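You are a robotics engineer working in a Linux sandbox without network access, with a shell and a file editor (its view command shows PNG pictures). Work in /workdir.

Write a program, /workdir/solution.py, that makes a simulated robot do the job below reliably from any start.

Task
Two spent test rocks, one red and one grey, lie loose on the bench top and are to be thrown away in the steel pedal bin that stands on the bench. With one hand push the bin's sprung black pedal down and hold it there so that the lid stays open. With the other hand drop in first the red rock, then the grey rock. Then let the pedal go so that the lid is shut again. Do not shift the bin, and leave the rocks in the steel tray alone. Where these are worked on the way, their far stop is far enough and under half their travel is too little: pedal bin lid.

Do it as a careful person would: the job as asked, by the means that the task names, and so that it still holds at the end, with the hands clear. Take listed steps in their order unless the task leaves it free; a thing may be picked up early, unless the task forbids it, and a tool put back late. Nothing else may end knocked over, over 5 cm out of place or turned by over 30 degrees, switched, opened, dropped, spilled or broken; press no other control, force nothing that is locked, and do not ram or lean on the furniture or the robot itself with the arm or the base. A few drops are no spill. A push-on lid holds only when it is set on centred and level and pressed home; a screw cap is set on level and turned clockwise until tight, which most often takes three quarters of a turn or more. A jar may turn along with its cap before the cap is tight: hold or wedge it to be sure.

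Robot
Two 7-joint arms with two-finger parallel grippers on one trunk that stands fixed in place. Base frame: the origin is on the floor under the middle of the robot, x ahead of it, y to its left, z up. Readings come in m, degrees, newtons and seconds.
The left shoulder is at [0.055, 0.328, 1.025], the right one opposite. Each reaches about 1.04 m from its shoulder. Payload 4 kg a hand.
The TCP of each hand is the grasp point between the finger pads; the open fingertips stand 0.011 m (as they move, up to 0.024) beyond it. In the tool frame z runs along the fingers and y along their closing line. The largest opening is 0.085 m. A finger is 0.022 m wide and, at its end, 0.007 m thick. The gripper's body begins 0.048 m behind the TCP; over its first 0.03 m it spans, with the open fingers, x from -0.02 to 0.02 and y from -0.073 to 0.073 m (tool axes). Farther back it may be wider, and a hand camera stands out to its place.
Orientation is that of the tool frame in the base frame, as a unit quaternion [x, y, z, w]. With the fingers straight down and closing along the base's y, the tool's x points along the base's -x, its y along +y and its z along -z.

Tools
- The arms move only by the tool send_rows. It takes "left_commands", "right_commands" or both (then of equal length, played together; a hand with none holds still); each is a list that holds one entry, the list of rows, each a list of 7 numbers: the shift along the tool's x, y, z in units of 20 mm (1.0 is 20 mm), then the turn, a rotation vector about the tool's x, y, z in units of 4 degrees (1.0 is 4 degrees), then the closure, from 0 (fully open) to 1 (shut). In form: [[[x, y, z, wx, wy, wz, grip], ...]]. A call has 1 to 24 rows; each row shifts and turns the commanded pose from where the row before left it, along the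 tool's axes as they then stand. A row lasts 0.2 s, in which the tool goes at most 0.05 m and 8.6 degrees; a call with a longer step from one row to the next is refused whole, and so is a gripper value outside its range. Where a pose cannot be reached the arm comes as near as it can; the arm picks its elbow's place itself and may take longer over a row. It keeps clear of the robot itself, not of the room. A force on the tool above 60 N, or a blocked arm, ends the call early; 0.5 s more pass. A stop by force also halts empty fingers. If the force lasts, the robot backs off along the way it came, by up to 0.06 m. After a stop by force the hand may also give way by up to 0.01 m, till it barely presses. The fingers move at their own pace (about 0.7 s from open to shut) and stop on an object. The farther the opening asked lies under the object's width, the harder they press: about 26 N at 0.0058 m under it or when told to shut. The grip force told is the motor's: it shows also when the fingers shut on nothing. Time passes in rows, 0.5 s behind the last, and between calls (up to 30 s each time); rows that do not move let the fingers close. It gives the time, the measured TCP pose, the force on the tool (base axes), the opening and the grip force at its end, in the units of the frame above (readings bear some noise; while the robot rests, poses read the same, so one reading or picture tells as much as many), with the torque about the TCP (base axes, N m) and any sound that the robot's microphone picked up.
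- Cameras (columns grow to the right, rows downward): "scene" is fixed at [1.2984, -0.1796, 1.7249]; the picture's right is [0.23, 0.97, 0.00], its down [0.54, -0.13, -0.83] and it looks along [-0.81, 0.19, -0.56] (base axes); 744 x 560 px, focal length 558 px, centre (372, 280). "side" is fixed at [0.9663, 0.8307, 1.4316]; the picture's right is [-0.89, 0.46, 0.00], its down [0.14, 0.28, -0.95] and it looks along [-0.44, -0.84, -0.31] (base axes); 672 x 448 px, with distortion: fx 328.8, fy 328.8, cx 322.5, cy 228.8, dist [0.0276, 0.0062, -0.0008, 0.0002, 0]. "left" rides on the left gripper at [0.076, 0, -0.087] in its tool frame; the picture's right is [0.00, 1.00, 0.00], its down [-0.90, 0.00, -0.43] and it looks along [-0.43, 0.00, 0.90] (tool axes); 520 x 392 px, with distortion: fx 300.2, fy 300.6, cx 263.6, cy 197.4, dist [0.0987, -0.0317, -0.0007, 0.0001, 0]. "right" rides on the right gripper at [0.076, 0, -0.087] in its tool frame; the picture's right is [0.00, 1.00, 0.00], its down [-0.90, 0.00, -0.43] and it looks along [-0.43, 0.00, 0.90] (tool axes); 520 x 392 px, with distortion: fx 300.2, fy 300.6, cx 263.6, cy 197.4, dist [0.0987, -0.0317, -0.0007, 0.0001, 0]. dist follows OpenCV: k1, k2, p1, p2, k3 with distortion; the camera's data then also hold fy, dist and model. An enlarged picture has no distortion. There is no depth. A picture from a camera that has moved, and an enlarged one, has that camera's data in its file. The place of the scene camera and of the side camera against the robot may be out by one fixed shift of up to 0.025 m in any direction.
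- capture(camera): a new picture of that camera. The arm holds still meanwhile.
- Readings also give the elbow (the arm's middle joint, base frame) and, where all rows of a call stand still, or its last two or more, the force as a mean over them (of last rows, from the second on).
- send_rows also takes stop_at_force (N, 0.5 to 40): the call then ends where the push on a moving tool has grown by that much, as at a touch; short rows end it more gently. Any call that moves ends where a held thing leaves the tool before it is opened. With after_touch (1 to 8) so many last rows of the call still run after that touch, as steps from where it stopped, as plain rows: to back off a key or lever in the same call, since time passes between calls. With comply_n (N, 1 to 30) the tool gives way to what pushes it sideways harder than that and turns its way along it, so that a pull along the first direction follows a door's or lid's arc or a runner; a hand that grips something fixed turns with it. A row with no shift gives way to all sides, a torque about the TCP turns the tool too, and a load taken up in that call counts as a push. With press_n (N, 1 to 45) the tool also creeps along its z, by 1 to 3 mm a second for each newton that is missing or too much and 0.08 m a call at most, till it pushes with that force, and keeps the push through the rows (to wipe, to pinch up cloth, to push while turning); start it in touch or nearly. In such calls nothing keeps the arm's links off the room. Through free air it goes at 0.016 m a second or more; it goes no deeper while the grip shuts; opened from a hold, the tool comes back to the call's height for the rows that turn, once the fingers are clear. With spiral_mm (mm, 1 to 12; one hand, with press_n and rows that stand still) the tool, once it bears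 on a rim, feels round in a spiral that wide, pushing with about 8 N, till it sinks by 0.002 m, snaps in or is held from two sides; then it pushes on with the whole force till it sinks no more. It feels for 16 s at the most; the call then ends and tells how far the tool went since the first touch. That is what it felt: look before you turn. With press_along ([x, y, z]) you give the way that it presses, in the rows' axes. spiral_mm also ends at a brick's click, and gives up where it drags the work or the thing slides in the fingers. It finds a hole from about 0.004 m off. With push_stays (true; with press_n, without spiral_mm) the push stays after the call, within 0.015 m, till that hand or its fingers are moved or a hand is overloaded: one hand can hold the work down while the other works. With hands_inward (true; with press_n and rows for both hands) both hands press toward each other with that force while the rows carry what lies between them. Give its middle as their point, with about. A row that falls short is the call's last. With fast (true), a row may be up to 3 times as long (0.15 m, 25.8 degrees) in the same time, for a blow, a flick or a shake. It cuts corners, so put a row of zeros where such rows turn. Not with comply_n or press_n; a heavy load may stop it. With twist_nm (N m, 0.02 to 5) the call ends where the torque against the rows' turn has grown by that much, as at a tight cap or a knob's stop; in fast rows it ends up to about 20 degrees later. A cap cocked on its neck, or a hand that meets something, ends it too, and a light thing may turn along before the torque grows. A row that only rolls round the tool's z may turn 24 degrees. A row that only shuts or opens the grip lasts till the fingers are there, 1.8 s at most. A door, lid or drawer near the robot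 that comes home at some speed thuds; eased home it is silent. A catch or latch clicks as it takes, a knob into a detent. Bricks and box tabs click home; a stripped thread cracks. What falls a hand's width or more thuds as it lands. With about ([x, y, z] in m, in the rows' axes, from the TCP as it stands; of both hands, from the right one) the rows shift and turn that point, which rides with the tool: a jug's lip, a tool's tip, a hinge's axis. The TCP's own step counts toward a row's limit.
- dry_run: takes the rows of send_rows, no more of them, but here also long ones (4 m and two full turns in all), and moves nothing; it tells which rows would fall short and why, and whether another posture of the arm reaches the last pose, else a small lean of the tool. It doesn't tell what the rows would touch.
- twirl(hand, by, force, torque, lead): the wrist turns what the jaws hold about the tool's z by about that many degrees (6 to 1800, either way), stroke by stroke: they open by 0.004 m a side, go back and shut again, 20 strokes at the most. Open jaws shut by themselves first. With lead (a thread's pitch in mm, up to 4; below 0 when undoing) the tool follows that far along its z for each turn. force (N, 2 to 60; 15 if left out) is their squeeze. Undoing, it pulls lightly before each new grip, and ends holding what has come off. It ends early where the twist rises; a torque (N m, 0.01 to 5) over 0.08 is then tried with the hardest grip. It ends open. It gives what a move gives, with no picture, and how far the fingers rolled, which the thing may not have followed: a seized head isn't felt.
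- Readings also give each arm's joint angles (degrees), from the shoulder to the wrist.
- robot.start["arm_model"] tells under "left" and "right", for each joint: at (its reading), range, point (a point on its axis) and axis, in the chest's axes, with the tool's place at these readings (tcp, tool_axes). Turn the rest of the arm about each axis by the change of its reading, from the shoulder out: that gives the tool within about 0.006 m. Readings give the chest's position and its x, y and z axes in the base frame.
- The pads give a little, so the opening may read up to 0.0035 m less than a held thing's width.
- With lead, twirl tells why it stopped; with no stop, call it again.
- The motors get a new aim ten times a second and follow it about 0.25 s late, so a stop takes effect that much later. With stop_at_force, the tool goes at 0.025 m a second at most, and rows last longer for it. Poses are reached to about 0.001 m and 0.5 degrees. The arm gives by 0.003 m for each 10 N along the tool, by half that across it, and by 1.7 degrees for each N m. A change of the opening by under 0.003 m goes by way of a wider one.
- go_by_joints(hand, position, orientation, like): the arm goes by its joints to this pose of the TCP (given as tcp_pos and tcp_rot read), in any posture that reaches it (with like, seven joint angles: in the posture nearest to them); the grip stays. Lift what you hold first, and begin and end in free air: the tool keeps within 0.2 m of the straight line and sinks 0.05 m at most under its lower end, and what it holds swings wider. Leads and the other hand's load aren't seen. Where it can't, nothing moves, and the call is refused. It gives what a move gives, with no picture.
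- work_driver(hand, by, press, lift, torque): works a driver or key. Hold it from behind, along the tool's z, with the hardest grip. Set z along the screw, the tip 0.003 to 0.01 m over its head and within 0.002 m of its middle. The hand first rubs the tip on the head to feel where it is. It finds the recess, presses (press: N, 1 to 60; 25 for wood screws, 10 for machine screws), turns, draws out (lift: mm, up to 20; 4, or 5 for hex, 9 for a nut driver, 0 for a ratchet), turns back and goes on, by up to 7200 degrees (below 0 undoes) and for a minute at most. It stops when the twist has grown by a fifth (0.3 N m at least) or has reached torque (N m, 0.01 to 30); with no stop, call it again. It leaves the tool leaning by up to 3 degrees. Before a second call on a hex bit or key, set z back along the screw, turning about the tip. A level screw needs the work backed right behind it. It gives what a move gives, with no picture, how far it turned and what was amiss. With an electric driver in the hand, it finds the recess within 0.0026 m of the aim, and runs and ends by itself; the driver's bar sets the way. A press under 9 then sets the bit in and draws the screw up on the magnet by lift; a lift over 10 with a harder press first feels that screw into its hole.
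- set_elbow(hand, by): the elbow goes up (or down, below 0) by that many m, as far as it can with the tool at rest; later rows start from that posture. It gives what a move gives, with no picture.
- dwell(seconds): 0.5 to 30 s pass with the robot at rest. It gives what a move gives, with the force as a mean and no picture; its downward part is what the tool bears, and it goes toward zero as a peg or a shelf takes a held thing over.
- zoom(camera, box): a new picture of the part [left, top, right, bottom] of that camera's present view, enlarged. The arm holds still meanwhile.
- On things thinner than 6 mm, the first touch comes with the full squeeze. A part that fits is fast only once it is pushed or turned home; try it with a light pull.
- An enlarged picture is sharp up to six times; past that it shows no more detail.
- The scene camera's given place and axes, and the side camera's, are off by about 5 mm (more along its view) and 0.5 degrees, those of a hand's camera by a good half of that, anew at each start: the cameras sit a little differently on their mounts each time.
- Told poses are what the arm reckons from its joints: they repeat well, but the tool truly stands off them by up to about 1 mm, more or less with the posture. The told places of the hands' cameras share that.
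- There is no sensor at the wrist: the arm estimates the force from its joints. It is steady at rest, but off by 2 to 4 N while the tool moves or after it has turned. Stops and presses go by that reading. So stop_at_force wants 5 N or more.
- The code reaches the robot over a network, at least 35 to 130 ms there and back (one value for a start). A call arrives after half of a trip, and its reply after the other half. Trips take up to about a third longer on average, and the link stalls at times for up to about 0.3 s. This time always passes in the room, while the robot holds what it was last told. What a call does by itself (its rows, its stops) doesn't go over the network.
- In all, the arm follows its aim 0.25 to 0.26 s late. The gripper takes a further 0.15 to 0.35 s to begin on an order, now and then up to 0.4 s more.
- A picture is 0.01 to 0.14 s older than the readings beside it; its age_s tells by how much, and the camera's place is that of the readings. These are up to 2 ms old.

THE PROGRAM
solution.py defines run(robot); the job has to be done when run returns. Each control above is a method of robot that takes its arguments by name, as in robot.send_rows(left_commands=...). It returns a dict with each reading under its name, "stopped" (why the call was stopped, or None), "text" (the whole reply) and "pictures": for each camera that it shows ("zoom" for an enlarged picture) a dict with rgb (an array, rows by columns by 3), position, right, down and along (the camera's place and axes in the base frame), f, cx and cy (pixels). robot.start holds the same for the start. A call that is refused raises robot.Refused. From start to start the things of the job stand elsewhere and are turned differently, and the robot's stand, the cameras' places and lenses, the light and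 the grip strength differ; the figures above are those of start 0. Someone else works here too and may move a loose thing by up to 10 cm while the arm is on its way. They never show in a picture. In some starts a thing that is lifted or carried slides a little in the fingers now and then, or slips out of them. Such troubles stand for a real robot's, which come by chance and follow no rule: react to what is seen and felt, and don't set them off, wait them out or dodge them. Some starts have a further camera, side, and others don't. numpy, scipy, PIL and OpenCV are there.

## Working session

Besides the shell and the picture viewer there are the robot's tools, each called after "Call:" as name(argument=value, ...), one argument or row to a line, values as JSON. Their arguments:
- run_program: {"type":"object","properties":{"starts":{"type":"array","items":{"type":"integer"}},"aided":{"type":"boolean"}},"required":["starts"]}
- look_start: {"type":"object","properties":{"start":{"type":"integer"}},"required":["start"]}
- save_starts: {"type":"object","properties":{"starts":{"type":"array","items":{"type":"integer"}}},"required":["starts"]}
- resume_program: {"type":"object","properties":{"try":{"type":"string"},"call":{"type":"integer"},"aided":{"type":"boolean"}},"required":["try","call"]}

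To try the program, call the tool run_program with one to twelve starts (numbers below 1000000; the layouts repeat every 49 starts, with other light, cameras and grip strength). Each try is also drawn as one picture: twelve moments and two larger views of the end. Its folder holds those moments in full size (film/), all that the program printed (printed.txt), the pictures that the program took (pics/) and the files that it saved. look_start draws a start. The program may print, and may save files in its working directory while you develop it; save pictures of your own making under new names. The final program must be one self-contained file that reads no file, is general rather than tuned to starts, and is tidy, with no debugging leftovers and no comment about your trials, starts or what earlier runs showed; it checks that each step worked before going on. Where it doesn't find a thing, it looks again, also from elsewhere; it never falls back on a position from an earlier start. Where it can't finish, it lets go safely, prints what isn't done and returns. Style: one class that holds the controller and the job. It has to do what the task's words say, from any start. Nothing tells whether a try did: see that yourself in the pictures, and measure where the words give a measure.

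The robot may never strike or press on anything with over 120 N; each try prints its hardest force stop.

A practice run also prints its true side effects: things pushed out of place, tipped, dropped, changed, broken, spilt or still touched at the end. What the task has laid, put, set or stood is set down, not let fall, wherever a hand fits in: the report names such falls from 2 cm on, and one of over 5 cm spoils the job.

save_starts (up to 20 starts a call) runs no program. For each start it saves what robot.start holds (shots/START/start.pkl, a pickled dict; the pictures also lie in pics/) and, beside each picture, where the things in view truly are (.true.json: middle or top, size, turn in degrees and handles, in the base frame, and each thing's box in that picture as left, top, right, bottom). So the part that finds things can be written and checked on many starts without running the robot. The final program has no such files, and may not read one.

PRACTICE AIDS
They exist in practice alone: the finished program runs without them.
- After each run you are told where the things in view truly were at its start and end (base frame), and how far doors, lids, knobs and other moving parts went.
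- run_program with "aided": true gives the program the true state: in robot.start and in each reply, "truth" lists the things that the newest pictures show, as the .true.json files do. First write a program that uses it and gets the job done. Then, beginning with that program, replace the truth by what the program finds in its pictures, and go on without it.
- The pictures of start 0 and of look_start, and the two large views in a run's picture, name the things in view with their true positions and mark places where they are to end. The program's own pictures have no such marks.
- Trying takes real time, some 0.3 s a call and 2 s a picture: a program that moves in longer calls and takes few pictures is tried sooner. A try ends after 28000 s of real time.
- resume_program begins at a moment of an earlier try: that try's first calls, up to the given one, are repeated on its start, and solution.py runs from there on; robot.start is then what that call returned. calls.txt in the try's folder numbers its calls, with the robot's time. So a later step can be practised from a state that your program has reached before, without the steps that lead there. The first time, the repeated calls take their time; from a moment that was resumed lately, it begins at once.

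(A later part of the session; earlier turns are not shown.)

```bash
cd /workdir && ls -la . src dev runs && cat src/00_head.py src/10_pictures.py
```

```text
.:
total 72
drwxr-xr-x  8 agent agent  4096 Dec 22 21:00 .
drwxr-xr-x 22 root  root   4096 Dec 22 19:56 ..
drwxr-xr-x  2 agent agent  4096 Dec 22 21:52 dev
drwxr-xr-x  2 agent agent  4096 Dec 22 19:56 pics
drwxr-xr-x 19 agent agent  4096 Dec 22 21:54 runs
drwxr-xr-x 41 agent agent  4096 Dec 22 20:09 shots
-rw-r--r--  1 agent agent 37082 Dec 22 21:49 solution.py
drwxr-xr-x  2 agent agent  4096 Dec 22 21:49 src
drwxr-xr-x  3 agent agent  4096 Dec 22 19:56 start0

dev:
total 16564
drwxr-xr-x 2 agent agent    4096 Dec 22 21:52 .
drwxr-xr-x 8 agent agent    4096 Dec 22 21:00 ..
-rw-r--r-- 1 agent agent 2014701 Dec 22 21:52 a.png
-rw-r--r-- 1 agent agent  910503 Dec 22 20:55 b.png
-rw-r--r-- 1 agent agent    1725 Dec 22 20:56 binc.py
-rw-r--r-- 1 agent agent     285 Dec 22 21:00 build.py
-rw-r--r-- 1 agent agent     824 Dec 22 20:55 camvar.py
-rw-r--r-- 1 agent agent    1204 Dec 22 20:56 common.py
-rw-r--r-- 1 agent agent   35651 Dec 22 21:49 core.py
-rw-r--r-- 1 agent agent    1123 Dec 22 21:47 f1.txt
-rw-r--r-- 1 agent agent    1130 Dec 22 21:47 f2.txt
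-rw-r--r-- 1 agent agent     999 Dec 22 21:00 feas.py
-rw-r--r-- 1 agent agent    2410 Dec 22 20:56 geo.py
-rw-r--r-- 1 agent agent    1305 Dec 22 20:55 grid.py
-rw-r--r-- 1 agent agent    1465 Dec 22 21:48 hard.py
-rw-r--r-- 1 agent agent    1950 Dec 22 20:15 kin.py
-rw-r--r-- 1 agent agent 5244664 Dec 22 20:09 m1.png
-rw-r--r-- 1 agent agent 4359875 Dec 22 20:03 m2.png
-rw-r--r-- 1 agent agent 4309231 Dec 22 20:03 m3.png
-rw-r--r-- 1 agent agent     502 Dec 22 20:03 mont.py
-rw-r--r-- 1 agent agent    1513 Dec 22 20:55 ov.py
-rw-r--r-- 1 agent agent     836 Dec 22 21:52 showviews.py
-rw-r--r-- 1 agent agent     495 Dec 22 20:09 summ.py
-rw-r--r-- 1 agent agent    1429 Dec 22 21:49 tail_survey.py

runs:
total 76
drwxr-xr-x 19 agent agent 4096 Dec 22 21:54 .
drwxr-xr-x  8 agent agent 4096 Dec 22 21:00 ..
drwxr-xr-x  4 agent agent 4096 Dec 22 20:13 003_start0
drwxr-xr-x  4 agent agent 4096 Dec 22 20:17 004_start0
drwxr-xr-x  4 agent agent 4096 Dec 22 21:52 005_start0
drwxr-xr-x  4 agent agent 4096 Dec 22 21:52 005_start35
drwxr-xr-x  4 agent agent 4096 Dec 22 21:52 005_start4
drwxr-xr-x  4 agent agent 4096 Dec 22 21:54 006_start50
drwxr-xr-x  4 agent agent 4096 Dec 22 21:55 006_start51
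drwxr-xr-x  4 agent agent 4096 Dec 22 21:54 006_start52
drwxr-xr-x  4 agent agent 4096 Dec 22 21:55 006_start54
drwxr-xr-x  4 agent agent 4096 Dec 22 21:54 006_start55
drwxr-xr-x  4 agent agent 4096 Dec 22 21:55 006_start56
drwxr-xr-x  4 agent agent 4096 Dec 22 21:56 006_start57
drwxr-xr-x  4 agent agent 4096 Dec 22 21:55 006_start58
drwxr-xr-x  4 agent agent 4096 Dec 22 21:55 006_start59
drwxr-xr-x  4 agent agent 4096 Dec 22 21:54 006_start60
drwxr-xr-x  4 agent agent 4096 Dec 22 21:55 006_start61
drwxr-xr-x  4 agent agent 4096 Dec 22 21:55 006_start62

src:
total 56
drwxr-xr-x 2 agent agent 4096 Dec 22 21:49 .
drwxr-xr-x 8 agent agent 4096 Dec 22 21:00 ..
-rw-r--r-- 1 agent agent 5315 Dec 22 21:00 00_head.py
-rw-r--r-- 1 agent agent 4406 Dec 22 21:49 10_pictures.py
-rw-r--r-- 1 agent agent 7183 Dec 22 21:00 20_arm.py
-rw-r--r-- 1 agent agent 7022 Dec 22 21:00 30_plan.py
-rw-r--r-- 1 agent agent 5606 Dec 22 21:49 35_route.py
-rw-r--r-- 1 agent agent 3774 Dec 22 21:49 40_move.py
-rw-r--r-- 1 agent agent 2345 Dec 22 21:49 50_see.py
"""Throw the red and then the grey test rock into the pedal bin.

The hand cameras find the bin, its pedal, the rocks and whatever else stands on the bench.
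A sphere model of the arms then decides which hand treads the pedal and how both get about.
Lengths are in metres and angles in radians, in the base frame unless said otherwise.
"""
import cv2
import numpy as np
from scipy import ndimage, optimize
from scipy.spatial.transform import Rotation

HANDS = ("right", "left")
OTHER = {"right": "left", "left": "right"}
ROCKS = ("red", "grey")
UP = np.array([0.0, 0.0, 1.0])

# The bench, and the grid on which the things that stand on it are mapped.
BENCH_Z = 0.775
CLUTTER_HEIGHT = 0.17
CELL = 0.01
MAP_ORIGIN = np.array([0.0, -1.05, BENCH_Z])
MAP_SHAPE = (130, 200, 30)

# The bin in its own frame: x from its axis toward the pedal, z as in the base frame.
BIN_RADIUS = 0.125
MOUTH_RADIUS = 0.108
RIM_Z = 1.12
HINGE = np.array([-0.125, 0.0, 1.124])
PEDAL_MIDDLE = 0.156
PEDAL_Z = 0.819
PEDAL_TRAVEL = 0.0295
LID_SHUT, LID_OPEN, LID_SWING = (0.0, 0.0), (1.0, 1.25), (0.0, 1.25)

ROCK_Z = 0.790
ROCK_RADIUS = 0.028

WIDE_OPEN = 0.085
DROP_OPENING = 0.07
PAD_BALLS = 12
GOOD_GAP = 0.02
LEAST_GAP = 0.006

# The robot's camera post and head, as balls (x, y, z, radius).
POST = np.array([(-0.045, 0.0, z, 0.04) for z in np.arange(0.76, 1.5, 0.05)]
                + [(-0.02, y, 1.55, 0.085) for y in (-0.05, 0.05)])


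def unit(v):
    return v / np.maximum(np.linalg.norm(v, axis=-1, keepdims=True), 1e-9)


def heading(angle):
    """Level unit vectors at these angles from the x axis."""
    return np.stack([np.cos(angle), np.sin(angle), np.zeros_like(angle)], -1)


def aim_down(azimuth, tilt, roll):
    """Frames whose z leans from straight down toward azimuth; at no roll their y is level."""
    turns = np.stack([azimuth, np.pi - tilt, roll], -1)
    return Rotation.from_euler("ZYZ", turns).as_matrix()


def into_bin_frame(points, pose):
    offset = points - [pose[0], pose[1], 0.0]
    return offset @ Rotation.from_euler("z", pose[2]).as_matrix()


def from_bin_frame(points, pose):
    return points @ Rotation.from_euler("z", pose[2]).as_matrix().T + [pose[0], pose[1], 0.0]


def box_distance(coordinates, low, high):
    """Signed distance from a box, for points given as one array for each coordinate."""
    beyond = np.stack([np.maximum(a - c, c - b) for c, a, b in zip(coordinates, low, high)])
    return np.sqrt((np.maximum(beyond, 0) ** 2).sum(0)) + np.minimum(beyond.max(0), 0)


def bin_distance(points, pose, lid, with_pedal):
    """Distance from the bin, with its lid anywhere in the given range of angles."""
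    x, y, z = np.moveaxis(into_bin_frame(points, pose), -1, 0)
    inner = -1.0 if lid == LID_SHUT else MOUTH_RADIUS
    parts = [box_distance((np.hypot(x, y), z), (inner, 0.0), (BIN_RADIUS, RIM_Z)),
             box_distance((x, y, z), (-0.14, -0.035, 1.08), (-0.115, 0.035, 1.135))]
    if with_pedal:
        parts.append(box_distance((x, y, z), (0.12, -0.046, 0.0), (0.177, 0.046, PEDAL_Z)))
    x, z = x - HINGE[0], z - HINGE[2]
    angle = np.clip(np.arctan2(z, x), *lid)
    x, z = (x * np.cos(angle) + z * np.sin(angle) + HINGE[0],
            z * np.cos(angle) - x * np.sin(angle) + HINGE[2])
    radius = np.hypot(x, y)
    parts += [box_distance((radius, z), (-1.0, RIM_Z), (BIN_RADIUS, 1.14)),
              box_distance((radius, z), (-1.0, RIM_Z), (0.095, 1.16)),
              box_distance((x, y, z), (0.11, -0.037, 1.122), (0.149, 0.037, 1.13))]
    return np.min(parts, 0)


def ball_gap(centres, radii, balls):
    """Least gap between each set of balls in centres and the fixed balls."""
    flat = centres.reshape(-1, 3).astype(np.float32)
    fixed = balls.astype(np.float32)
    squares = (flat ** 2).sum(1)[:, None] + (fixed[:, :3] ** 2).sum(1) - 2 * flat @ fixed[:, :3].T
    nearest = (np.sqrt(np.abs(squares)) - fixed[:, 3]).min(1)
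    return (nearest.reshape(centres.shape[:2]) - radii).min(1)


def fingertip_reach(opening):
    """How far the fingertips stand beyond the TCP."""
    return np.sqrt(0.056 ** 2 - (opening / 2 - 0.006) ** 2) - 0.0315


def hand_balls(opening):
    """Balls that cover the hand, in the tool frame; the finger pads come first."""
    tip, half, share = fingertip_reach(opening), opening / 2, opening / WIDE_OPEN
    balls = [(x, side * (half + 0.005), tip - back, 0.0085)
             for side in (-1, 1) for x in (-0.005, 0.005) for back in (0.006, 0.018, 0.030)]
    knuckle = np.array([0.024, -0.027]) + share * np.array([0.040, -0.013])
    crank = np.array([0.052, -0.066]) + share * np.array([0.008, -0.022])
    for side in (-1, 1):
        balls += [(0.0, side * y, z, 0.016) for y, z in np.linspace(knuckle, crank, 3)]
        balls += [(0.0, side * (half + 0.006), tip - 0.047, 0.019),
                  (0.0, side * (half / 2 + 0.01), tip / 2 - 0.06, 0.021),
                  (0.0, side * 0.021, -0.088, 0.028),
                  (-0.044, side * 0.008, -0.095, 0.018),
                  (-0.044, side * 0.008, -0.113, 0.018)]
    balls += [(0.0, 0.0, z, 0.04) for z in (-0.12, -0.147, -0.176, -0.205, -0.235)]
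    balls += [(0.056, y, -0.154, 0.025) for y in (-0.028, 0.0, 0.028)]
    balls += [(0.0, 0.0, -0.268, 0.047), (0.082, 0.0, -0.101, 0.023), (0.055, 0.0, -0.116, 0.012)]
    return np.array(balls)


def project(view, points):
    """Pixel coordinates of points, and whether the camera sees them past the robot."""
    offset = points - view["position"]
    ahead = offset @ view["along"]
    x, y = (offset @ view[axis] / np.maximum(ahead, 1e-3) for axis in ("right", "down"))
    k1, k2, p1, p2, k3 = view["dist"]
    square = np.minimum(x * x + y * y, 2.0)
    stretch = 1 + square * (k1 + square * (k2 + square * k3))
    column = view["cx"] + view["f"] * (x * stretch + 2 * p1 * x * y + p2 * (square + 2 * x * x))
    row = view["cy"] + view["fy"] * (y * stretch + 2 * p2 * x * y + p1 * (square + 2 * y * y))
    height, width = view["rgb"].shape[:2]
    pixels = np.stack([column, row], -1)
    seen = (ahead > 0.02) & (column > 2) & (column < width - 3) & (row > 2) & (row < height - 3)
    return pixels, seen & (np.linalg.norm(offset, axis=-1) < sample(view["robot"], pixels))


def sample(image, pixels):
    """The image's values at an array of pixel coordinates."""
    flat = pixels.reshape(-1, 2).astype(np.float32)
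    padded = np.pad(flat, ((0, -len(flat) % 256), (0, 0))).reshape(-1, 256, 2)
    values = cv2.remap(image, padded, None, cv2.INTER_LINEAR, borderMode=cv2.BORDER_REPLICATE)
    values = values.reshape((-1,) + image.shape[2:])[:len(flat)]
    return values.reshape(pixels.shape[:-1] + image.shape[2:])


def pixel_rays(view, pixels):
    """Unit directions of the rays through these pixels."""
    matrix = np.array([[view["f"], 0, view["cx"]], [0, view["fy"], view["cy"]], [0, 0, 1]])
    plane = cv2.undistortPoints(pixels.reshape(-1, 1, 2).astype(float), matrix, view["dist"])
    plane = plane.reshape(pixels.shape)
    return unit(plane[..., :1] * view["right"] + plane[..., 1:] * view["down"] + view["along"])


def make_view(picture, robot_balls):
    """A picture with its brightness, its tint and, for each pixel, the distance to the robot."""
    view = {"fy": picture["f"], "dist": np.zeros(5), **picture}
    for key in ("position", "right", "down", "along", "dist"):
        view[key] = np.array(view[key], float)
    smooth = cv2.GaussianBlur(picture["rgb"].astype(np.float32), (0, 0), 0.7)
    view["light"] = np.log(smooth.max(2) + 12)
    red, green, blue = np.moveaxis(np.log(smooth + 6), -1, 0)
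    view["tint"] = np.dstack([red - green, green - blue])

    height, width = view["light"].shape
    grid = np.stack(np.meshgrid(np.arange(1.5, width, 4), np.arange(1.5, height, 4)), -1)
    offsets = robot_balls[:, :3] - view["position"]
    squares = (offsets ** 2).sum(1) - robot_balls[:, 3] ** 2
    along = pixel_rays(view, grid) @ offsets.T
    hit = (along > 0) & (along ** 2 > squares) & (squares > 0)
    distance = cv2.erode(np.where(hit, along, 9.0).min(-1).astype(np.float32), np.ones((3, 3)))
    view["robot"] = cv2.resize(distance, (width, height), interpolation=cv2.INTER_NEAREST)
    return view


def behind_bin(eye, points, centre, radius=BIN_RADIUS, top=1.145):
    """Whether the bin stands between the eye and each of the points."""
    ray = points - eye
    offset = (eye[..., :2] - centre[:2])
    length = np.maximum((ray[..., :2] ** 2).sum(-1), 1e-9)
    nearest = -(ray[..., :2] * offset).sum(-1) / length
    square = nearest ** 2 - ((offset ** 2).sum(-1) - radius ** 2) / length
    half = np.sqrt(np.maximum(square, 0))
    leaves = np.minimum(nearest + half, 1)
    return (square > 0) & (nearest - half < 1) & (leaves > 0) & (eye[..., 2] + leaves * ray[..., 2] < top)


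def black_band_score(view, centres, band):
    """How well a black band round a bin at each of the centres shows in the view.

    band holds (radius, height) on the band itself and on its two brighter sides.
    """
    toward = view["position"][:2] - centres
    middle = np.arctan2(toward[..., 1], toward[..., 0])
    half = np.arccos(np.minimum(BIN_RADIUS / np.linalg.norm(toward, axis=-1), 1))
    foot = np.concatenate([centres, np.zeros_like(middle)[..., None]], -1)
    shares = np.linspace(-0.92, 0.92, 15)
    total = 0
    for share in shares:
        outward = heading(middle + share * half)
        spots = [project(view, foot + radius * outward + height * UP) for radius, height in band]
        dark, *sides = (sample(view["light"], pixels) for pixels, _ in spots)
        seen = np.all([seen for _, seen in spots], 0)
        total = total + seen * (np.clip(np.minimum(*sides) - dark, 0, 0.45) - 0.05) / 0.4
    return total / len(shares)
```

```bash
cd /workdir && cat src/20_arm.py src/30_plan.py
```

```text
class RockDisposal:
    """The controller of both arms, and the job that it does."""

    def __init__(self, robot):
        self.robot = robot
        self.state = robot.start
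        self.random = np.random.default_rng(1)
        self.chain = {hand: self.read_chain(hand) for hand in HANDS}
        self.opening = {hand: WIDE_OPEN for hand in HANDS}
        self.views = []
        self.bin = None
        self.rocks = {}
        self.clutter = None
        self.inland = None
        self.carrier = None
        self.treading = None

    # ---------------------------------------------------------------- the arms' model

    def read_chain(self, hand):
        start = self.robot.start
        model = start["arm_model"][hand]
        axes, origin = np.array(start["chest axes"]), np.array(start["chest position"])
        spins = unit(np.array(model["axis"]) @ axes)
        return {"at": np.radians(model["at"]), "range": np.radians(model["range"]),
                "point": np.array(model["point"]) @ axes + origin, "axis": spins,
                "cross": [np.cross(np.eye(3), spin) for spin in spins],
                "tcp": np.array(model["tcp"]) @ axes + origin,
                "tool": Rotation.from_matrix((np.array(model["tool_axes"]) @ axes).T).as_matrix()}

    def joints(self, hand):
        return np.radians(self.state[hand + "_joint angles"])

    def pose(self, hand):
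        return (np.array(self.state[hand + "_tcp_pos"]),
                Rotation.from_quat(self.state[hand + "_tcp_rot"]).as_matrix())

    def forward(self, hand, postures):
        """The tool's place and frame, and each joint's point and axis, for many postures."""
        chain = self.chain[hand]
        turn, shift = np.tile(np.eye(3), (len(postures), 1, 1)), np.zeros((len(postures), 3))
        points, axes = [], []
        for angle, point, axis, cross in zip((postures - chain["at"]).T[..., None, None],
                                             chain["point"], chain["axis"], chain["cross"]):
            points.append(turn @ point + shift)
            axes.append(turn @ axis)
            turn = turn @ (np.eye(3) + np.sin(angle) * cross + (1 - np.cos(angle)) * (cross @ cross))
            shift = points[-1] - turn @ point
        return turn @ chain["tcp"] + shift, turn @ chain["tool"], np.stack(points, 1), np.stack(axes, 1)

    def inverse(self, hand, places, frames, postures, steps):
        """Postures near the given ones that reach the poses, and by how much each misses."""
        low, high = self.chain[hand]["range"].T
        for _ in range(steps):
            place, frame, points, axes = self.forward(hand, postures)
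            rest = frames @ frame.transpose(0, 2, 1)
            sine = (rest[:, [2, 0, 1], [1, 2, 0]] - rest[:, [1, 2, 0], [2, 0, 1]]) / 2
            angle = np.arctan2(np.linalg.norm(sine, axis=1), (np.einsum("nii->n", rest) - 1) / 2)
            error = np.hstack([places - place, 0.3 * angle[:, None] * unit(sine)])
            jacobian = np.concatenate([np.cross(axes, place[:, None] - points), 0.3 * axes], 2)
            normal = jacobian.transpose(0, 2, 1) @ jacobian + 3e-4 * np.eye(6)
            step = (jacobian @ np.linalg.solve(normal, error[..., None]))[..., 0]
            step /= np.maximum(1, np.abs(step).max(1, keepdims=True) / 0.6)
            postures = np.clip(postures + step, low + 0.03, high - 0.03)
        return postures, np.linalg.norm(error, axis=1)

    def arm_balls(self, hand, postures, opening):
        """Centres and radii of the balls that cover the arm: the hand first, the shoulder last."""
        place, frame, points, axes = self.forward(hand, postures)
        tool = hand_balls(opening)
        base, shoulder, elbow, wrist = (points[:, joint] for joint in (0, 1, 3, 5))
        links = [(wrist + side * 0.022 * axes[:, 5], 0.045) for side in (-1, 1)]
        links += [(wrist + share * (elbow - wrist), radius) for share, radius
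                  in ((0.16, 0.047), (0.32, 0.046), (0.48, 0.05), (0.64, 0.056), (0.82, 0.062))]
        links += [(elbow + side * 0.028 * axes[:, 3], 0.064) for side in (-1, 1)]
        links += [(elbow + share * (shoulder - elbow), 0.06) for share in (0.17, 0.33, 0.5, 0.67, 0.83)]
        links += [(shoulder + side * 0.032 * axes[:, 1], 0.056) for side in (-1, 1)]
        links += [(base + height * UP, 0.052) for height in (0.04, -0.02, -0.08)]
        centres = np.concatenate([tool[:, :3] @ frame.transpose(0, 2, 1) + place[:, None],
                                  np.stack([centre for centre, _ in links], 1)], 1)
        return centres, np.r_[tool[:, 3], [radius for _, radius in links]]

    def standing_arm(self, hand, postures=None, opening=None):
        """The arm as fixed balls: where it is now, or in all of the given postures."""
        postures = self.joints(hand)[None] if postures is None else np.atleast_2d(postures)
        opening = self.state[hand + "_gripper_width"] if opening is None else opening
        centres, radii = self.arm_balls(hand, postures, np.clip(opening, 0, WIDE_OPEN))
        return np.c_[centres.reshape(-1, 3), np.tile(radii, len(postures))]

    def world(self, hand, **changes):
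        """What this hand has to keep clear of, as things stand now but for the changes."""
        world = {"arm": self.standing_arm(OTHER[hand]),
                 "lid": LID_OPEN if self.treading else LID_SHUT,
                 "rocks": list(self.rocks.values()), "opening": self.opening[hand],
                 "loaded": self.carrier == hand, "touching": None}
        return {**world, **changes}

    def gap(self, hand, postures, world):
        """The least room between the arm and anything else, for many postures."""
        centres, radii = self.arm_balls(hand, postures, world["opening"])
        trunk, trunk_radii = centres[:, -8:], radii[-8:]
        centres, radii = centres[:, :-5], radii[:-5]
        own = np.linalg.norm(centres[:, :-14:3, None] - trunk[:, None], axis=-1) - trunk_radii
        gaps = [(own.min(2) - radii[:-14:3]).min(1) - 0.025,
                ball_gap(centres, radii, np.vstack([POST, world["arm"]])) - 0.02]
        height = centres[..., 2] - radii - BENCH_Z
        gaps.append(2 * height[:, PAD_BALLS:].min(1) - 0.015 if world["touching"] else height.min(1))
        if world["loaded"]:
            centres = np.concatenate([centres, centres[:, :PAD_BALLS].mean(1, keepdims=True)], 1)
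            radii = np.r_[radii, ROCK_RADIUS + 0.006]
        apart = bin_distance(centres, self.bin, world["lid"], world["touching"] != "pedal")
        gaps += [(apart - radii).min(1), (self.clutter_distance(centres) - radii).min(1)]
        if world["rocks"]:
            rocks = np.array([(*rock["place"], ROCK_RADIUS) for rock in world["rocks"]])
            gaps.append(ball_gap(centres, radii, rocks))
        return np.min(gaps, 0)

    def clutter_distance(self, points):
        if self.clutter is None:
            return points[..., 2] - BENCH_Z - CLUTTER_HEIGHT
        cells = np.moveaxis((points - MAP_ORIGIN) / CELL, -1, 0)
        above = np.maximum(cells[2] - MAP_SHAPE[2] + 1, 0) * CELL
        return ndimage.map_coordinates(self.clutter, cells, order=1, mode="nearest") + above

    # ---------------------------------------------------------------- choosing poses

    def search(self, hand, world, bounds, describe, near=None, effort=1):
        """Evolve a straight stroke of the tool that the arm can make with room to spare.

        describe maps rows of parameters within the bounds to the stroke's points, the tool's
        frame and a cost. The stroke's first point is the one to be reached through free air.
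        """
        low, high = np.array(bounds, float).T
        limits = self.chain[hand]["range"]
        near = self.joints(hand) if near is None else near
        count, kept, brood = 900 * effort, 24 * effort, 8
        genes = self.random.uniform(low, high, (count, len(low)))
        seeds = near + self.random.normal(size=(count, 7)) * self.random.uniform(0, 1.8, (count, 1))
        seeds = np.clip(seeds, *limits.T)
        best = None
        for spread in np.geomspace(0.2, 0.012, 11):
            points, frames, cost = describe(genes)
            posture, miss = self.inverse(hand, points[0], frames, seeds, 22 if best is None else 9)
            stroke = [posture]
            for point in points[1:]:
                posture, missed = self.inverse(hand, point, frames, posture, 5)
                stroke.append(posture)
                miss = np.maximum(miss, missed)
            stroke = np.stack(stroke, 1)
            gap = np.full(len(genes), -0.2)
            close = np.flatnonzero(miss < 0.06)
            if len(close):
                gaps = self.gap(hand, stroke[close].reshape(-1, 7), world)
                gap[close] = gaps.reshape(len(close), -1).min(1)
            slack = np.minimum(stroke - limits[:, 0], limits[:, 1] - stroke).min(1)
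            cost = (cost + 0.04 * np.exp(-np.maximum(gap, 0) / 0.018) + 2 * np.maximum(-gap, 0)
                    + 4 * miss + 0.05 * (miss > 0.001)
                    + 0.25 * (np.maximum(0.25 - slack, 0) ** 2).sum(1)
                    + 0.03 * np.maximum(0.5 - stroke[:, :, 3].min(1), 0)
                    + 0.01 * np.maximum(np.abs(stroke[:, -1] - stroke[:, 0]).max(1) - 0.4, 0)
                    + 0.0015 * np.linalg.norm(stroke[:, 0] - near, axis=1))
            tried = (cost, genes, stroke, np.where(miss > 0.001, -1.0, gap))
            best = tried if best is None else [np.concatenate(pair) for pair in zip(best, tried)]
            order = np.argsort(best[0])[:kept]
            best = [column[order] for column in best]
            size = spread * self.random.uniform(0.2, 1.5, (kept * brood, 1))
            genes = np.repeat(best[1], brood, 0)
            genes = np.clip(genes + size * (high - low) * self.random.normal(size=genes.shape) / 2, low, high)
            seeds = np.repeat(best[2][:, 0], brood, 0)
            seeds = np.clip(seeds + 3 * size * self.random.normal(size=seeds.shape), *limits.T)
        points, frames, _ = describe(best[1][:1])
        return {"cost": best[0][0], "genes": best[1][0], "postures": best[2][0], "gap": best[3][0],
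                "points": [point[0] for point in points], "frame": frames[0]}

    def plan_tread(self, hand, effort=1, near=None, **changes):
        """A stroke that brings the shut fingertips over the pedal and takes it down."""
        tips = np.array([(x, y, fingertip_reach(0.0)) for x in (-0.011, 0.011) for y in (-0.007, 0.007)])

        def describe(genes):
            out, across, azimuth, tilt, roll = genes.T
            frames = aim_down(azimuth + self.bin[2] + np.pi, tilt, roll)
            corners = tips @ frames.transpose(0, 2, 1)
            lowest = corners[..., 2].min(1)
            weights = np.exp((lowest[:, None] - corners[..., 2]) / 0.002)
            contact = (corners * weights[..., None]).sum(1) / weights.sum(1, keepdims=True)
            contact[:, 2] = lowest
            spot = from_bin_frame(np.c_[out, across, np.full(len(out), PEDAL_Z)], self.bin)
            touch = spot - contact
            over = touch + 0.025 * UP
            cost = (0.006 * ((out - PEDAL_MIDDLE) / 0.011) ** 2 + 0.005 * (across / 0.034) ** 2
                    + 0.012 * np.maximum(tilt - 0.7, 0))
            return [over + 0.02 * UP - 0.07 * frames[..., 2], over, touch - PEDAL_TRAVEL * UP], frames, cost

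        world = self.world(hand, lid=LID_SWING, opening=0.0, touching="pedal", **changes)
        bounds = [(0.148, 0.167), (-0.034, 0.034), (-1.7, 1.7), (0.1, 1.3), (-4.0, 4.0)]
        return self.search(hand, world, bounds, describe, near, effort)

    @staticmethod
    def pinch_points(places, frames):
        """The stroke that puts the pads round rocks at these places, just off the bench."""
        along = frames[..., 2]
        overhang = 0.011 * np.abs(frames[:, 2, 0]) + 0.03 * np.abs(frames[:, 2, 1])
        beyond = np.minimum((ROCK_Z - BENCH_Z - 0.003 - overhang) / -along[:, 2], 0.012)
        grasp = places + (beyond[:, None] - fingertip_reach(0.035)) * along
        return [grasp - 0.11 * along, grasp - 0.05 * along, grasp]

    def plan_pick(self, hand, rock, effort=1, near=None, **changes):
        """A stroke that takes the open fingers down round the rock, across a narrow part of it."""
        def describe(genes):
            closing, lean, roll = genes.T
            frames = aim_down(closing - np.pi / 2, lean, 0 * lean) @ Rotation.from_rotvec(
                roll[:, None] * [1.0, 0.0, 0.0]).as_matrix()
            turns = np.linspace(0, np.pi, len(rock["hold"]), endpoint=False)
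            cost = (np.interp(closing, turns, rock["hold"], period=np.pi)
                    + 0.02 * lean ** 2 + 0.15 * roll ** 2)
            return self.pinch_points(rock["place"], frames), frames, cost

        world = self.world(hand, opening=rock["opening"], loaded=False, touching="rock", **changes)
        world["rocks"] = [other for other in world["rocks"] if other is not rock]
        bounds = [(-4.0, 4.0), (-0.95, 0.95), (-0.25, 0.25)]
        return self.search(hand, world, bounds, describe, near, effort)

    def plan_drop(self, hand, effort=1, near=None, **changes):
        """A stroke that takes the held rock into the open bin's mouth."""
        def describe(genes):
            x, y, depth, azimuth, tilt, roll, steep = genes.T
            frames = aim_down(azimuth, tilt, roll)
            inside = np.c_[self.bin[0] + x, self.bin[1] + y, RIM_Z - depth] - 0.012 * frames[..., 2]
            back = unit(steep[:, None] * UP - frames[..., 2])
            cost = (0.12 * (0.06 - depth) + 0.004 * tilt + 2 * np.maximum(np.hypot(x, y) - 0.055, 0)
                    + 0.2 * np.maximum(np.abs(frames[:, 2, 1]) - 0.4, 0))
            length = np.minimum((depth + 0.06) / back[:, 2], 0.2)[:, None]
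            return [inside + share * length * back for share in (1, 0.66, 0.33, 0)], frames, cost

        world = self.world(hand, lid=LID_OPEN, opening=DROP_OPENING, loaded=True, **changes)
        bounds = [(-0.06, 0.06), (-0.06, 0.06), (-0.005, 0.06), (-3.2, 3.2), (0.0, 1.4), (-4.0, 4.0), (0, 1)]
        return self.search(hand, world, bounds, describe, near, effort)
```

```bash
cd /workdir && cat src/35_route.py src/40_move.py src/50_see.py dev/tail_survey.py dev/build.py dev/common.py dev/showviews.py
```

```text
    def plan_look(self, hand, target, direction, distance):
        """A pose from which the hand's camera sees the target, along direction if it can."""
        place, frame = (self.robot.start[hand + key] for key in ("_tcp_pos", "_tcp_rot"))
        frame, camera = Rotation.from_quat(frame).as_matrix(), self.robot.start["pictures"][hand]
        mount = (np.array(camera["position"]) - place) @ frame
        tool_in_camera = np.array([camera[axis] for axis in ("right", "down", "along")]) @ frame

        def describe(genes):
            azimuth, tilt, roll, reach, pitch, yaw = genes.T
            sight = aim_down(azimuth, tilt, roll)
            swing = Rotation.from_rotvec(np.c_[pitch, yaw, 0 * yaw]).as_matrix()
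            frames = sight @ swing @ tool_in_camera
            eyes = target - reach[:, None] * sight[..., 2]
            cost = (0.12 * (1 - sight[..., 2] @ unit(direction)) + 0.6 * (reach - distance) ** 2
                    + 0.05 * (pitch ** 2 + yaw ** 2)
                    + sum(0.03 * behind_bin(eyes, target, self.bin, radius) for radius in (0.125, 0.14)))
            return [eyes - frames @ mount], frames, cost

        bounds = [(-3.2, 3.2), (0, 1.1), (-4, 4), (0.7 * distance, 1.4 * distance), (-0.3, 0.1), (-0.2, 0.2)]
        return self.search(hand, self.world(hand), bounds, describe)

    # ---------------------------------------------------------------- finding ways

    @staticmethod
    def between(start, end):
        """Postures on the straight way between two, so close that no ball jumps 15 mm."""
        length = np.abs(end - start) @ [1.0, 1.0, 0.6, 0.6, 0.35, 0.35, 0.1]
        return np.linspace(start, end, int(length / 0.015) + 2)

    def route(self, hand, start, goal, world):
        """Postures that lead from start to goal with as much room as can be had, or None."""
        ends = np.array([start, goal])
        end_gaps = self.gap(hand, ends, world) - 0.003
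        end_margin = min(0.06, *(self.edge_distance(self.forward(hand, ends)[0]) - 0.005))
        for wish, over_bench, tries in ((0.05, True, 150), (0.03, True, 300), (0.015, True, 400),
                                        (0.015, False, 600), (0.004, False, 900)):
            def free(postures):
                away = np.linalg.norm(postures[:, None] - ends, axis=2)
                good = self.gap(hand, postures, world) >= np.minimum(wish, (end_gaps + wish * away).min(1))
                if over_bench and world["loaded"]:
                    good &= self.edge_distance(self.forward(hand, postures)[0]) >= end_margin
                return good

            path = self.connect(hand, start, goal, free, tries)
            if path is not None:
                return self.shorten(path, free)
        return None

    def connect(self, hand, start, goal, free, tries):
        """Grow a tree of free postures from each end until the two meet."""
        if free(self.between(start, goal)).all():
            return [start, goal]
        low, high = self.chain[hand]["range"].T

        def grow(tree, aim):
            nodes, parents = tree
            parent = np.linalg.norm(np.array(nodes) - aim, axis=1).argmin()
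            way = self.between(nodes[parent], aim)
            for first in range(1, len(way), 40):
                good = free(way[first:first + 40])
                count = len(good) if good.all() else good.argmin()
                if count:
                    nodes.append(way[first + count - 1])
                    parents.append(parent)
                    parent = len(nodes) - 1
                if not good.all():
                    return parent, False
            return parent, True

        def branch(tree, node):
            return [] if node is None else branch(tree, tree[1][node]) + [tree[0][node]]

        trees = [([start], [None]), ([goal], [None])]
        for turn in range(tries):
            side = turn % 2
            nodes = trees[side][0]
            around = nodes[self.random.integers(len(nodes))] if turn % 4 < 2 else self.random.uniform() * (
                goal - start) + start
            aim = around + self.random.normal(size=7) * self.random.uniform(0.05, 0.5 + turn / tries)
            tips = [0, 0]
            tips[side], _ = grow(trees[side], np.clip(aim, low + 0.1, high - 0.1))
            tips[1 - side], met = grow(trees[1 - side], nodes[tips[side]])
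            if met:
                return branch(trees[0], tips[0]) + branch(trees[1], tips[1])[-2::-1]
        return None

    def shorten(self, path, free):
        """Cut the corners of a path, and leave out the postures that it can do without."""
        for _ in range(60 if len(path) > 2 else 0):
            first, last = np.sort(self.random.choice(len(path) - 1, 2, replace=False))
            cut = [path[i] + self.random.uniform() * (path[i + 1] - path[i]) for i in (first, last)]
            if free(self.between(*cut)).all():
                path = path[:first + 1] + cut + path[last + 1:]
        kept, here = [path[0]], 0
        while here < len(path) - 1:
            here = next(there for there in range(len(path) - 1, here, -1)
                        if there == here + 1 or free(self.between(path[here], path[there])).all())
            kept.append(path[here])
        return kept

    def edge_distance(self, points):
        """How far inside the bench top's outline the points lie."""
        if self.inland is None:
            return np.zeros(points.shape[:-1])
        cells = np.moveaxis((points - MAP_ORIGIN)[..., :2] / CELL, -1, 0)
        return ndimage.map_coordinates(self.inland, cells, order=1, mode="nearest")

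    # ---------------------------------------------------------------- moving

    def command(self, control, **arguments):
        """Call one of the robot's controls, keep its readings and notice a rock that has gone."""
        reply = getattr(self.robot, control)(**arguments)
        self.state = {**self.state, **reply}
        if self.carrier and self.state[self.carrier + "_gripper_width"] < 0.015:
            self.carrier = None
        return reply

    def closure(self, hand):
        return 1.0 if self.carrier == hand else float(np.clip(1 - self.opening[hand] / WIDE_OPEN, 0, 1))

    def shift(self, hand, step, speed, **options):
        """Move the tool in a straight line by step. True if nothing stopped it."""
        count = max(1, int(np.ceil(np.linalg.norm(step) / (0.2 * speed))))
        row = (step @ self.pose(hand)[1] / count / 0.02).tolist() + [0.0, 0.0, 0.0]
        while count > 0:
            rows = [row + [self.closure(hand)]] * min(count, 24)
            if self.command("send_rows", **{hand + "_commands": [rows]}, **options)["stopped"]:
                return False
            count -= 24
        return True

    def slide(self, hand, place, speed, **options):
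        """Move the tool in a straight line to place. True if it got there."""
        return (self.shift(hand, place - self.pose(hand)[0], speed, **options)
                and np.linalg.norm(place - self.pose(hand)[0]) < 0.006)

    def set_opening(self, hand, opening):
        """Open or shut the fingers, and wait for them."""
        self.opening[hand] = opening
        self.command("send_rows", **{hand + "_commands": [[[0.0] * 6 + [self.closure(hand)]] * 4]})
        return self.state[hand + "_gripper_width"]

    def legs(self, hand, start, end, world):
        """Split a straight way in joint space into legs that the robot follows as they are."""
        roomy = self.gap(hand, self.between(start, end), world).min() > 0.04
        for count in range(int(np.abs(end - start).max() / (1.0 if roomy else 0.45)) + 1, 20):
            postures = np.linspace(start, end, 2 * count + 1)
            places = self.forward(hand, postures)[0]
            bow = places[1::2] - (places[:-1:2] + places[2::2]) / 2
            if np.linalg.norm(bow, axis=1).max() < 0.06 and bow[:, 2].min() > -0.02:
                break
        return postures[2::2]

    def travel(self, hand, goal):
        """Take the arm through free air to the posture goal. False if it didn't get there."""
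        carrier = self.carrier
        for _ in range(3):
            world = self.world(hand)
            path = self.route(hand, self.joints(hand), goal, world)
            if path is None:
                return False
            postures = [posture for start, end in zip(path, path[1:])
                        for posture in self.legs(hand, start, end, world)]
            for posture in postures:
                if not self.go_to(hand, posture) or self.carrier != carrier:
                    break
            else:
                if np.abs(self.joints(hand) - goal).max() > 0.04:
                    self.go_to(hand, goal)
                return self.carrier == carrier
            if self.carrier != carrier:
                return False
        return False

    def go_to(self, hand, posture):
        places, frames, _, _ = self.forward(hand, posture[None])
        try:
            reply = self.command("go_by_joints", hand=hand, position=places[0].tolist(),
                                 orientation=Rotation.from_matrix(frames[0]).as_quat().tolist(),
                                 like=np.degrees(posture).tolist())
        except self.robot.Refused:
            return False
        return not reply["stopped"] and np.abs(self.joints(hand) - posture).max() < 0.3

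    # ---------------------------------------------------------------- looking

    def view_of(self, camera, picture):
        balls = np.vstack([POST] + [self.standing_arm(hand) for hand in HANDS])
        balls[:, 3] += 0.001 if camera in HANDS else 0.015
        return {**make_view(picture, balls), "camera": camera}

    def look(self, camera):
        picture = self.robot.capture(camera=camera)["pictures"][camera]
        self.views.append(self.view_of(camera, picture))
        return self.views[-1]

    def look_at(self, hand, target, direction, distance):
        """Take the hand's camera to where it sees the target, and take a picture there."""
        plan = self.plan_look(hand, target, direction, distance)
        if plan["gap"] > GOOD_GAP and self.travel(hand, plan["postures"][0]):
            return self.look(hand)
        return None

    def raise_hands(self):
        """Lift both hands straight up and tip their cameras toward the bench."""
        count, commands = 10, {}
        for hand in HANDS:
            frame = self.pose(hand)[1]
            turn = Rotation.from_euler("y", -0.3 / count)
            spin = np.degrees(turn.as_rotvec() @ frame) / 4
            rows = []
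            for _ in range(count):
                rows.append([*(0.17 / count * UP @ frame / 0.02).tolist(), *spin.tolist(), 0.0])
                frame = turn.as_matrix() @ frame
            commands[hand + "_commands"] = [rows]
        self.command("send_rows", **commands)

    def spot_bin(self, views):
        """Where the bin's black foot and rim show best in the views, and by what lead."""
        step = 0.006
        centres = np.stack(np.meshgrid(np.arange(0.2, 1.05, step), np.arange(-0.9, 0.9, step),
                                       indexing="ij"), -1)
        bands = (((0.125, 0.787), (0.142, BENCH_Z), (0.122, 0.818)),
                 ((0.125, 1.113), (0.122, 1.096), (0.112, 1.134)))
        score = sum(ndimage.maximum_filter(black_band_score(view, centres, band),
                                           3 if view["camera"] in HANDS else 11)
                    for view in views for band in bands)
        score = ndimage.gaussian_filter(score, 1)
        centre = centres.reshape(-1, 2)[score.argmax()]
        return centre, score.max() - score[np.linalg.norm(centres - centre, axis=-1) > 0.09].max()

import pickle, time
class Dev(RockDisposal):
    def go_to(self,hand,posture):
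        q0=self.joints(hand);t0=self.state['t']
        ok=super().go_to(hand,posture)
        self.miss.append((np.degrees(np.abs(posture-q0).max()).round().item(),np.degrees(np.abs(self.joints(hand)-posture).max()).round(1).item(),round(self.state['t']-t0,1),bool(ok)))
        return ok
    def view_of(self,camera,picture):
        self.raw.append((camera,picture,{k:v for k,v in self.state.items() if k not in('pictures','text','arm_model','truth')}))
        return super().view_of(camera,picture)
def run(robot):
    J=Dev(robot);J.miss=[];J.raw=[]
    J.views=[J.view_of(c,p) for c,p in robot.start['pictures'].items()]
    J.raise_hands()
    for h in HANDS: J.look(h)
    c,lead=J.spot_bin(J.views)
    print('bin',c.round(3),'lead',round(lead,2))
    J.bin=np.r_[c,np.pi]
    C=np.r_[c,BENCH_Z];t=unit(C*[1,1,0]);l=np.cross(UP,t)
    for h,tg,d,r in(('right',C-.2*l+.05*t,-UP+.3*l+.2*t,.55),('right',C-.2*t,-UP+.3*l+.3*t,.5),('left',C+.22*l+.08*t,-UP-.3*l+.2*t,.55),('left',C+.33*l-.1*t,-UP-.6*l,.55),('left',C+.36*l-.1*t,-UP+.3*l+.3*t,.5)):
        if h=='left' and len(J.raw)==8: J.travel('right',np.radians(J.raw[4][2]['right_joint angles']))
        if J.look_at(h,tg,d,r) is None: print('no look',h)
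    pickle.dump((robot.start,J.raw),open('views.pkl','wb'))
    print(len(J.miss),'legs',[m for m in J.miss if m[1]>2.5 or not m[3]])
import glob,sys
core=''.join(open(f).read() for f in sorted(glob.glob('/workdir/src/*.py')))
open('/workdir/dev/core.py','w').write(core)
if len(sys.argv)>1:
    tail='' if sys.argv[1]=='final' else '\n\n'+open(sys.argv[1]).read()
    open('/workdir/solution.py','w').write(core+tail)
import pickle,json,glob,os
import numpy as np
def load(s):
    return pickle.load(open(f'/workdir/shots/{s}/start.pkl','rb'))
def truth(s):
    out={}
    for f in glob.glob(f'/workdir/shots/{s}/pics/*.true.json'):
        for t in json.load(open(f))['things']:
            n=t['name']
            if n=='test rock': n='red' if abs(t['size'][1]-0.045)<1e-3 else 'grey' if abs(t['size'][1]-0.039)<1e-3 else 'rock%s'%t['size']
            out[n]=t
    return out
def starts(): return sorted(int(x) for x in os.listdir('/workdir/shots'))
import cv2
def project(c,P):
    d=np.asarray(P,float)-c['position'];z=d@c['along'];zz=np.maximum(z,1e-3)
    x=(d@c['right'])/zz;y=(d@c['down'])/zz
    k1,k2,p1,p2,k3=c.get('dist',np.zeros(5));r2=np.minimum(x*x+y*y,2.0);g=1+r2*(k1+r2*(k2+r2*k3))
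    u=x*g+2*p1*x*y+p2*(r2+2*x*x);v=y*g+p1*(r2+2*y*y)+2*p2*x*y
    uv=np.stack([c['cx']+c['f']*u,c['cy']+c.get('fy',c['f'])*v],-1)
    h,w=c['rgb'].shape[:2]
    return uv,(z>.02)&(uv[...,0]>0)&(uv[...,0]<w-1)&(uv[...,1]>0)&(uv[...,1]<h-1)
def binpose(s):
    t=truth(s);b=t['pedal bin'];l=t['pedal bin lid'];d=np.array(l['handles'][0])-l['pivot']
    return np.array([b['centre'][0],b['centre'][1],np.arctan2(d[1],d[0])])
import sys,pickle,cv2,numpy as np
from common import *
from core import *
class R:
    def __init__(s,st): s.start=st
def load_views(path):
    st,raw=pickle.load(open(path,'rb'))[:2];J=RockDisposal(R(st));V=[]
    for cam,p,state in raw:
        J.state=state;V.append(J.view_of(cam,p))
    J.views=V
    return J
if __name__=='__main__':
    rows=[]
    for f in sys.argv[1:]:
        J=load_views(f+'/views.pkl');ims=[]
        for v in J.views[4:]:
            im=v['rgb'][:,:,::-1].copy();m=(v['robot']<5).astype(np.uint8)
            cv2.drawContours(im,cv2.findContours(m,cv2.RETR_LIST,cv2.CHAIN_APPROX_NONE)[0],-1,(0,255,0),1)
            ims.append(cv2.resize(im,(273,206),interpolation=cv2.INTER_AREA))
        ims+=[ims[0]*0]*(7-len(ims));rows.append(np.hstack(ims[:7]))
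    cv2.imwrite('/workdir/dev/a.png',np.vstack(rows))
```

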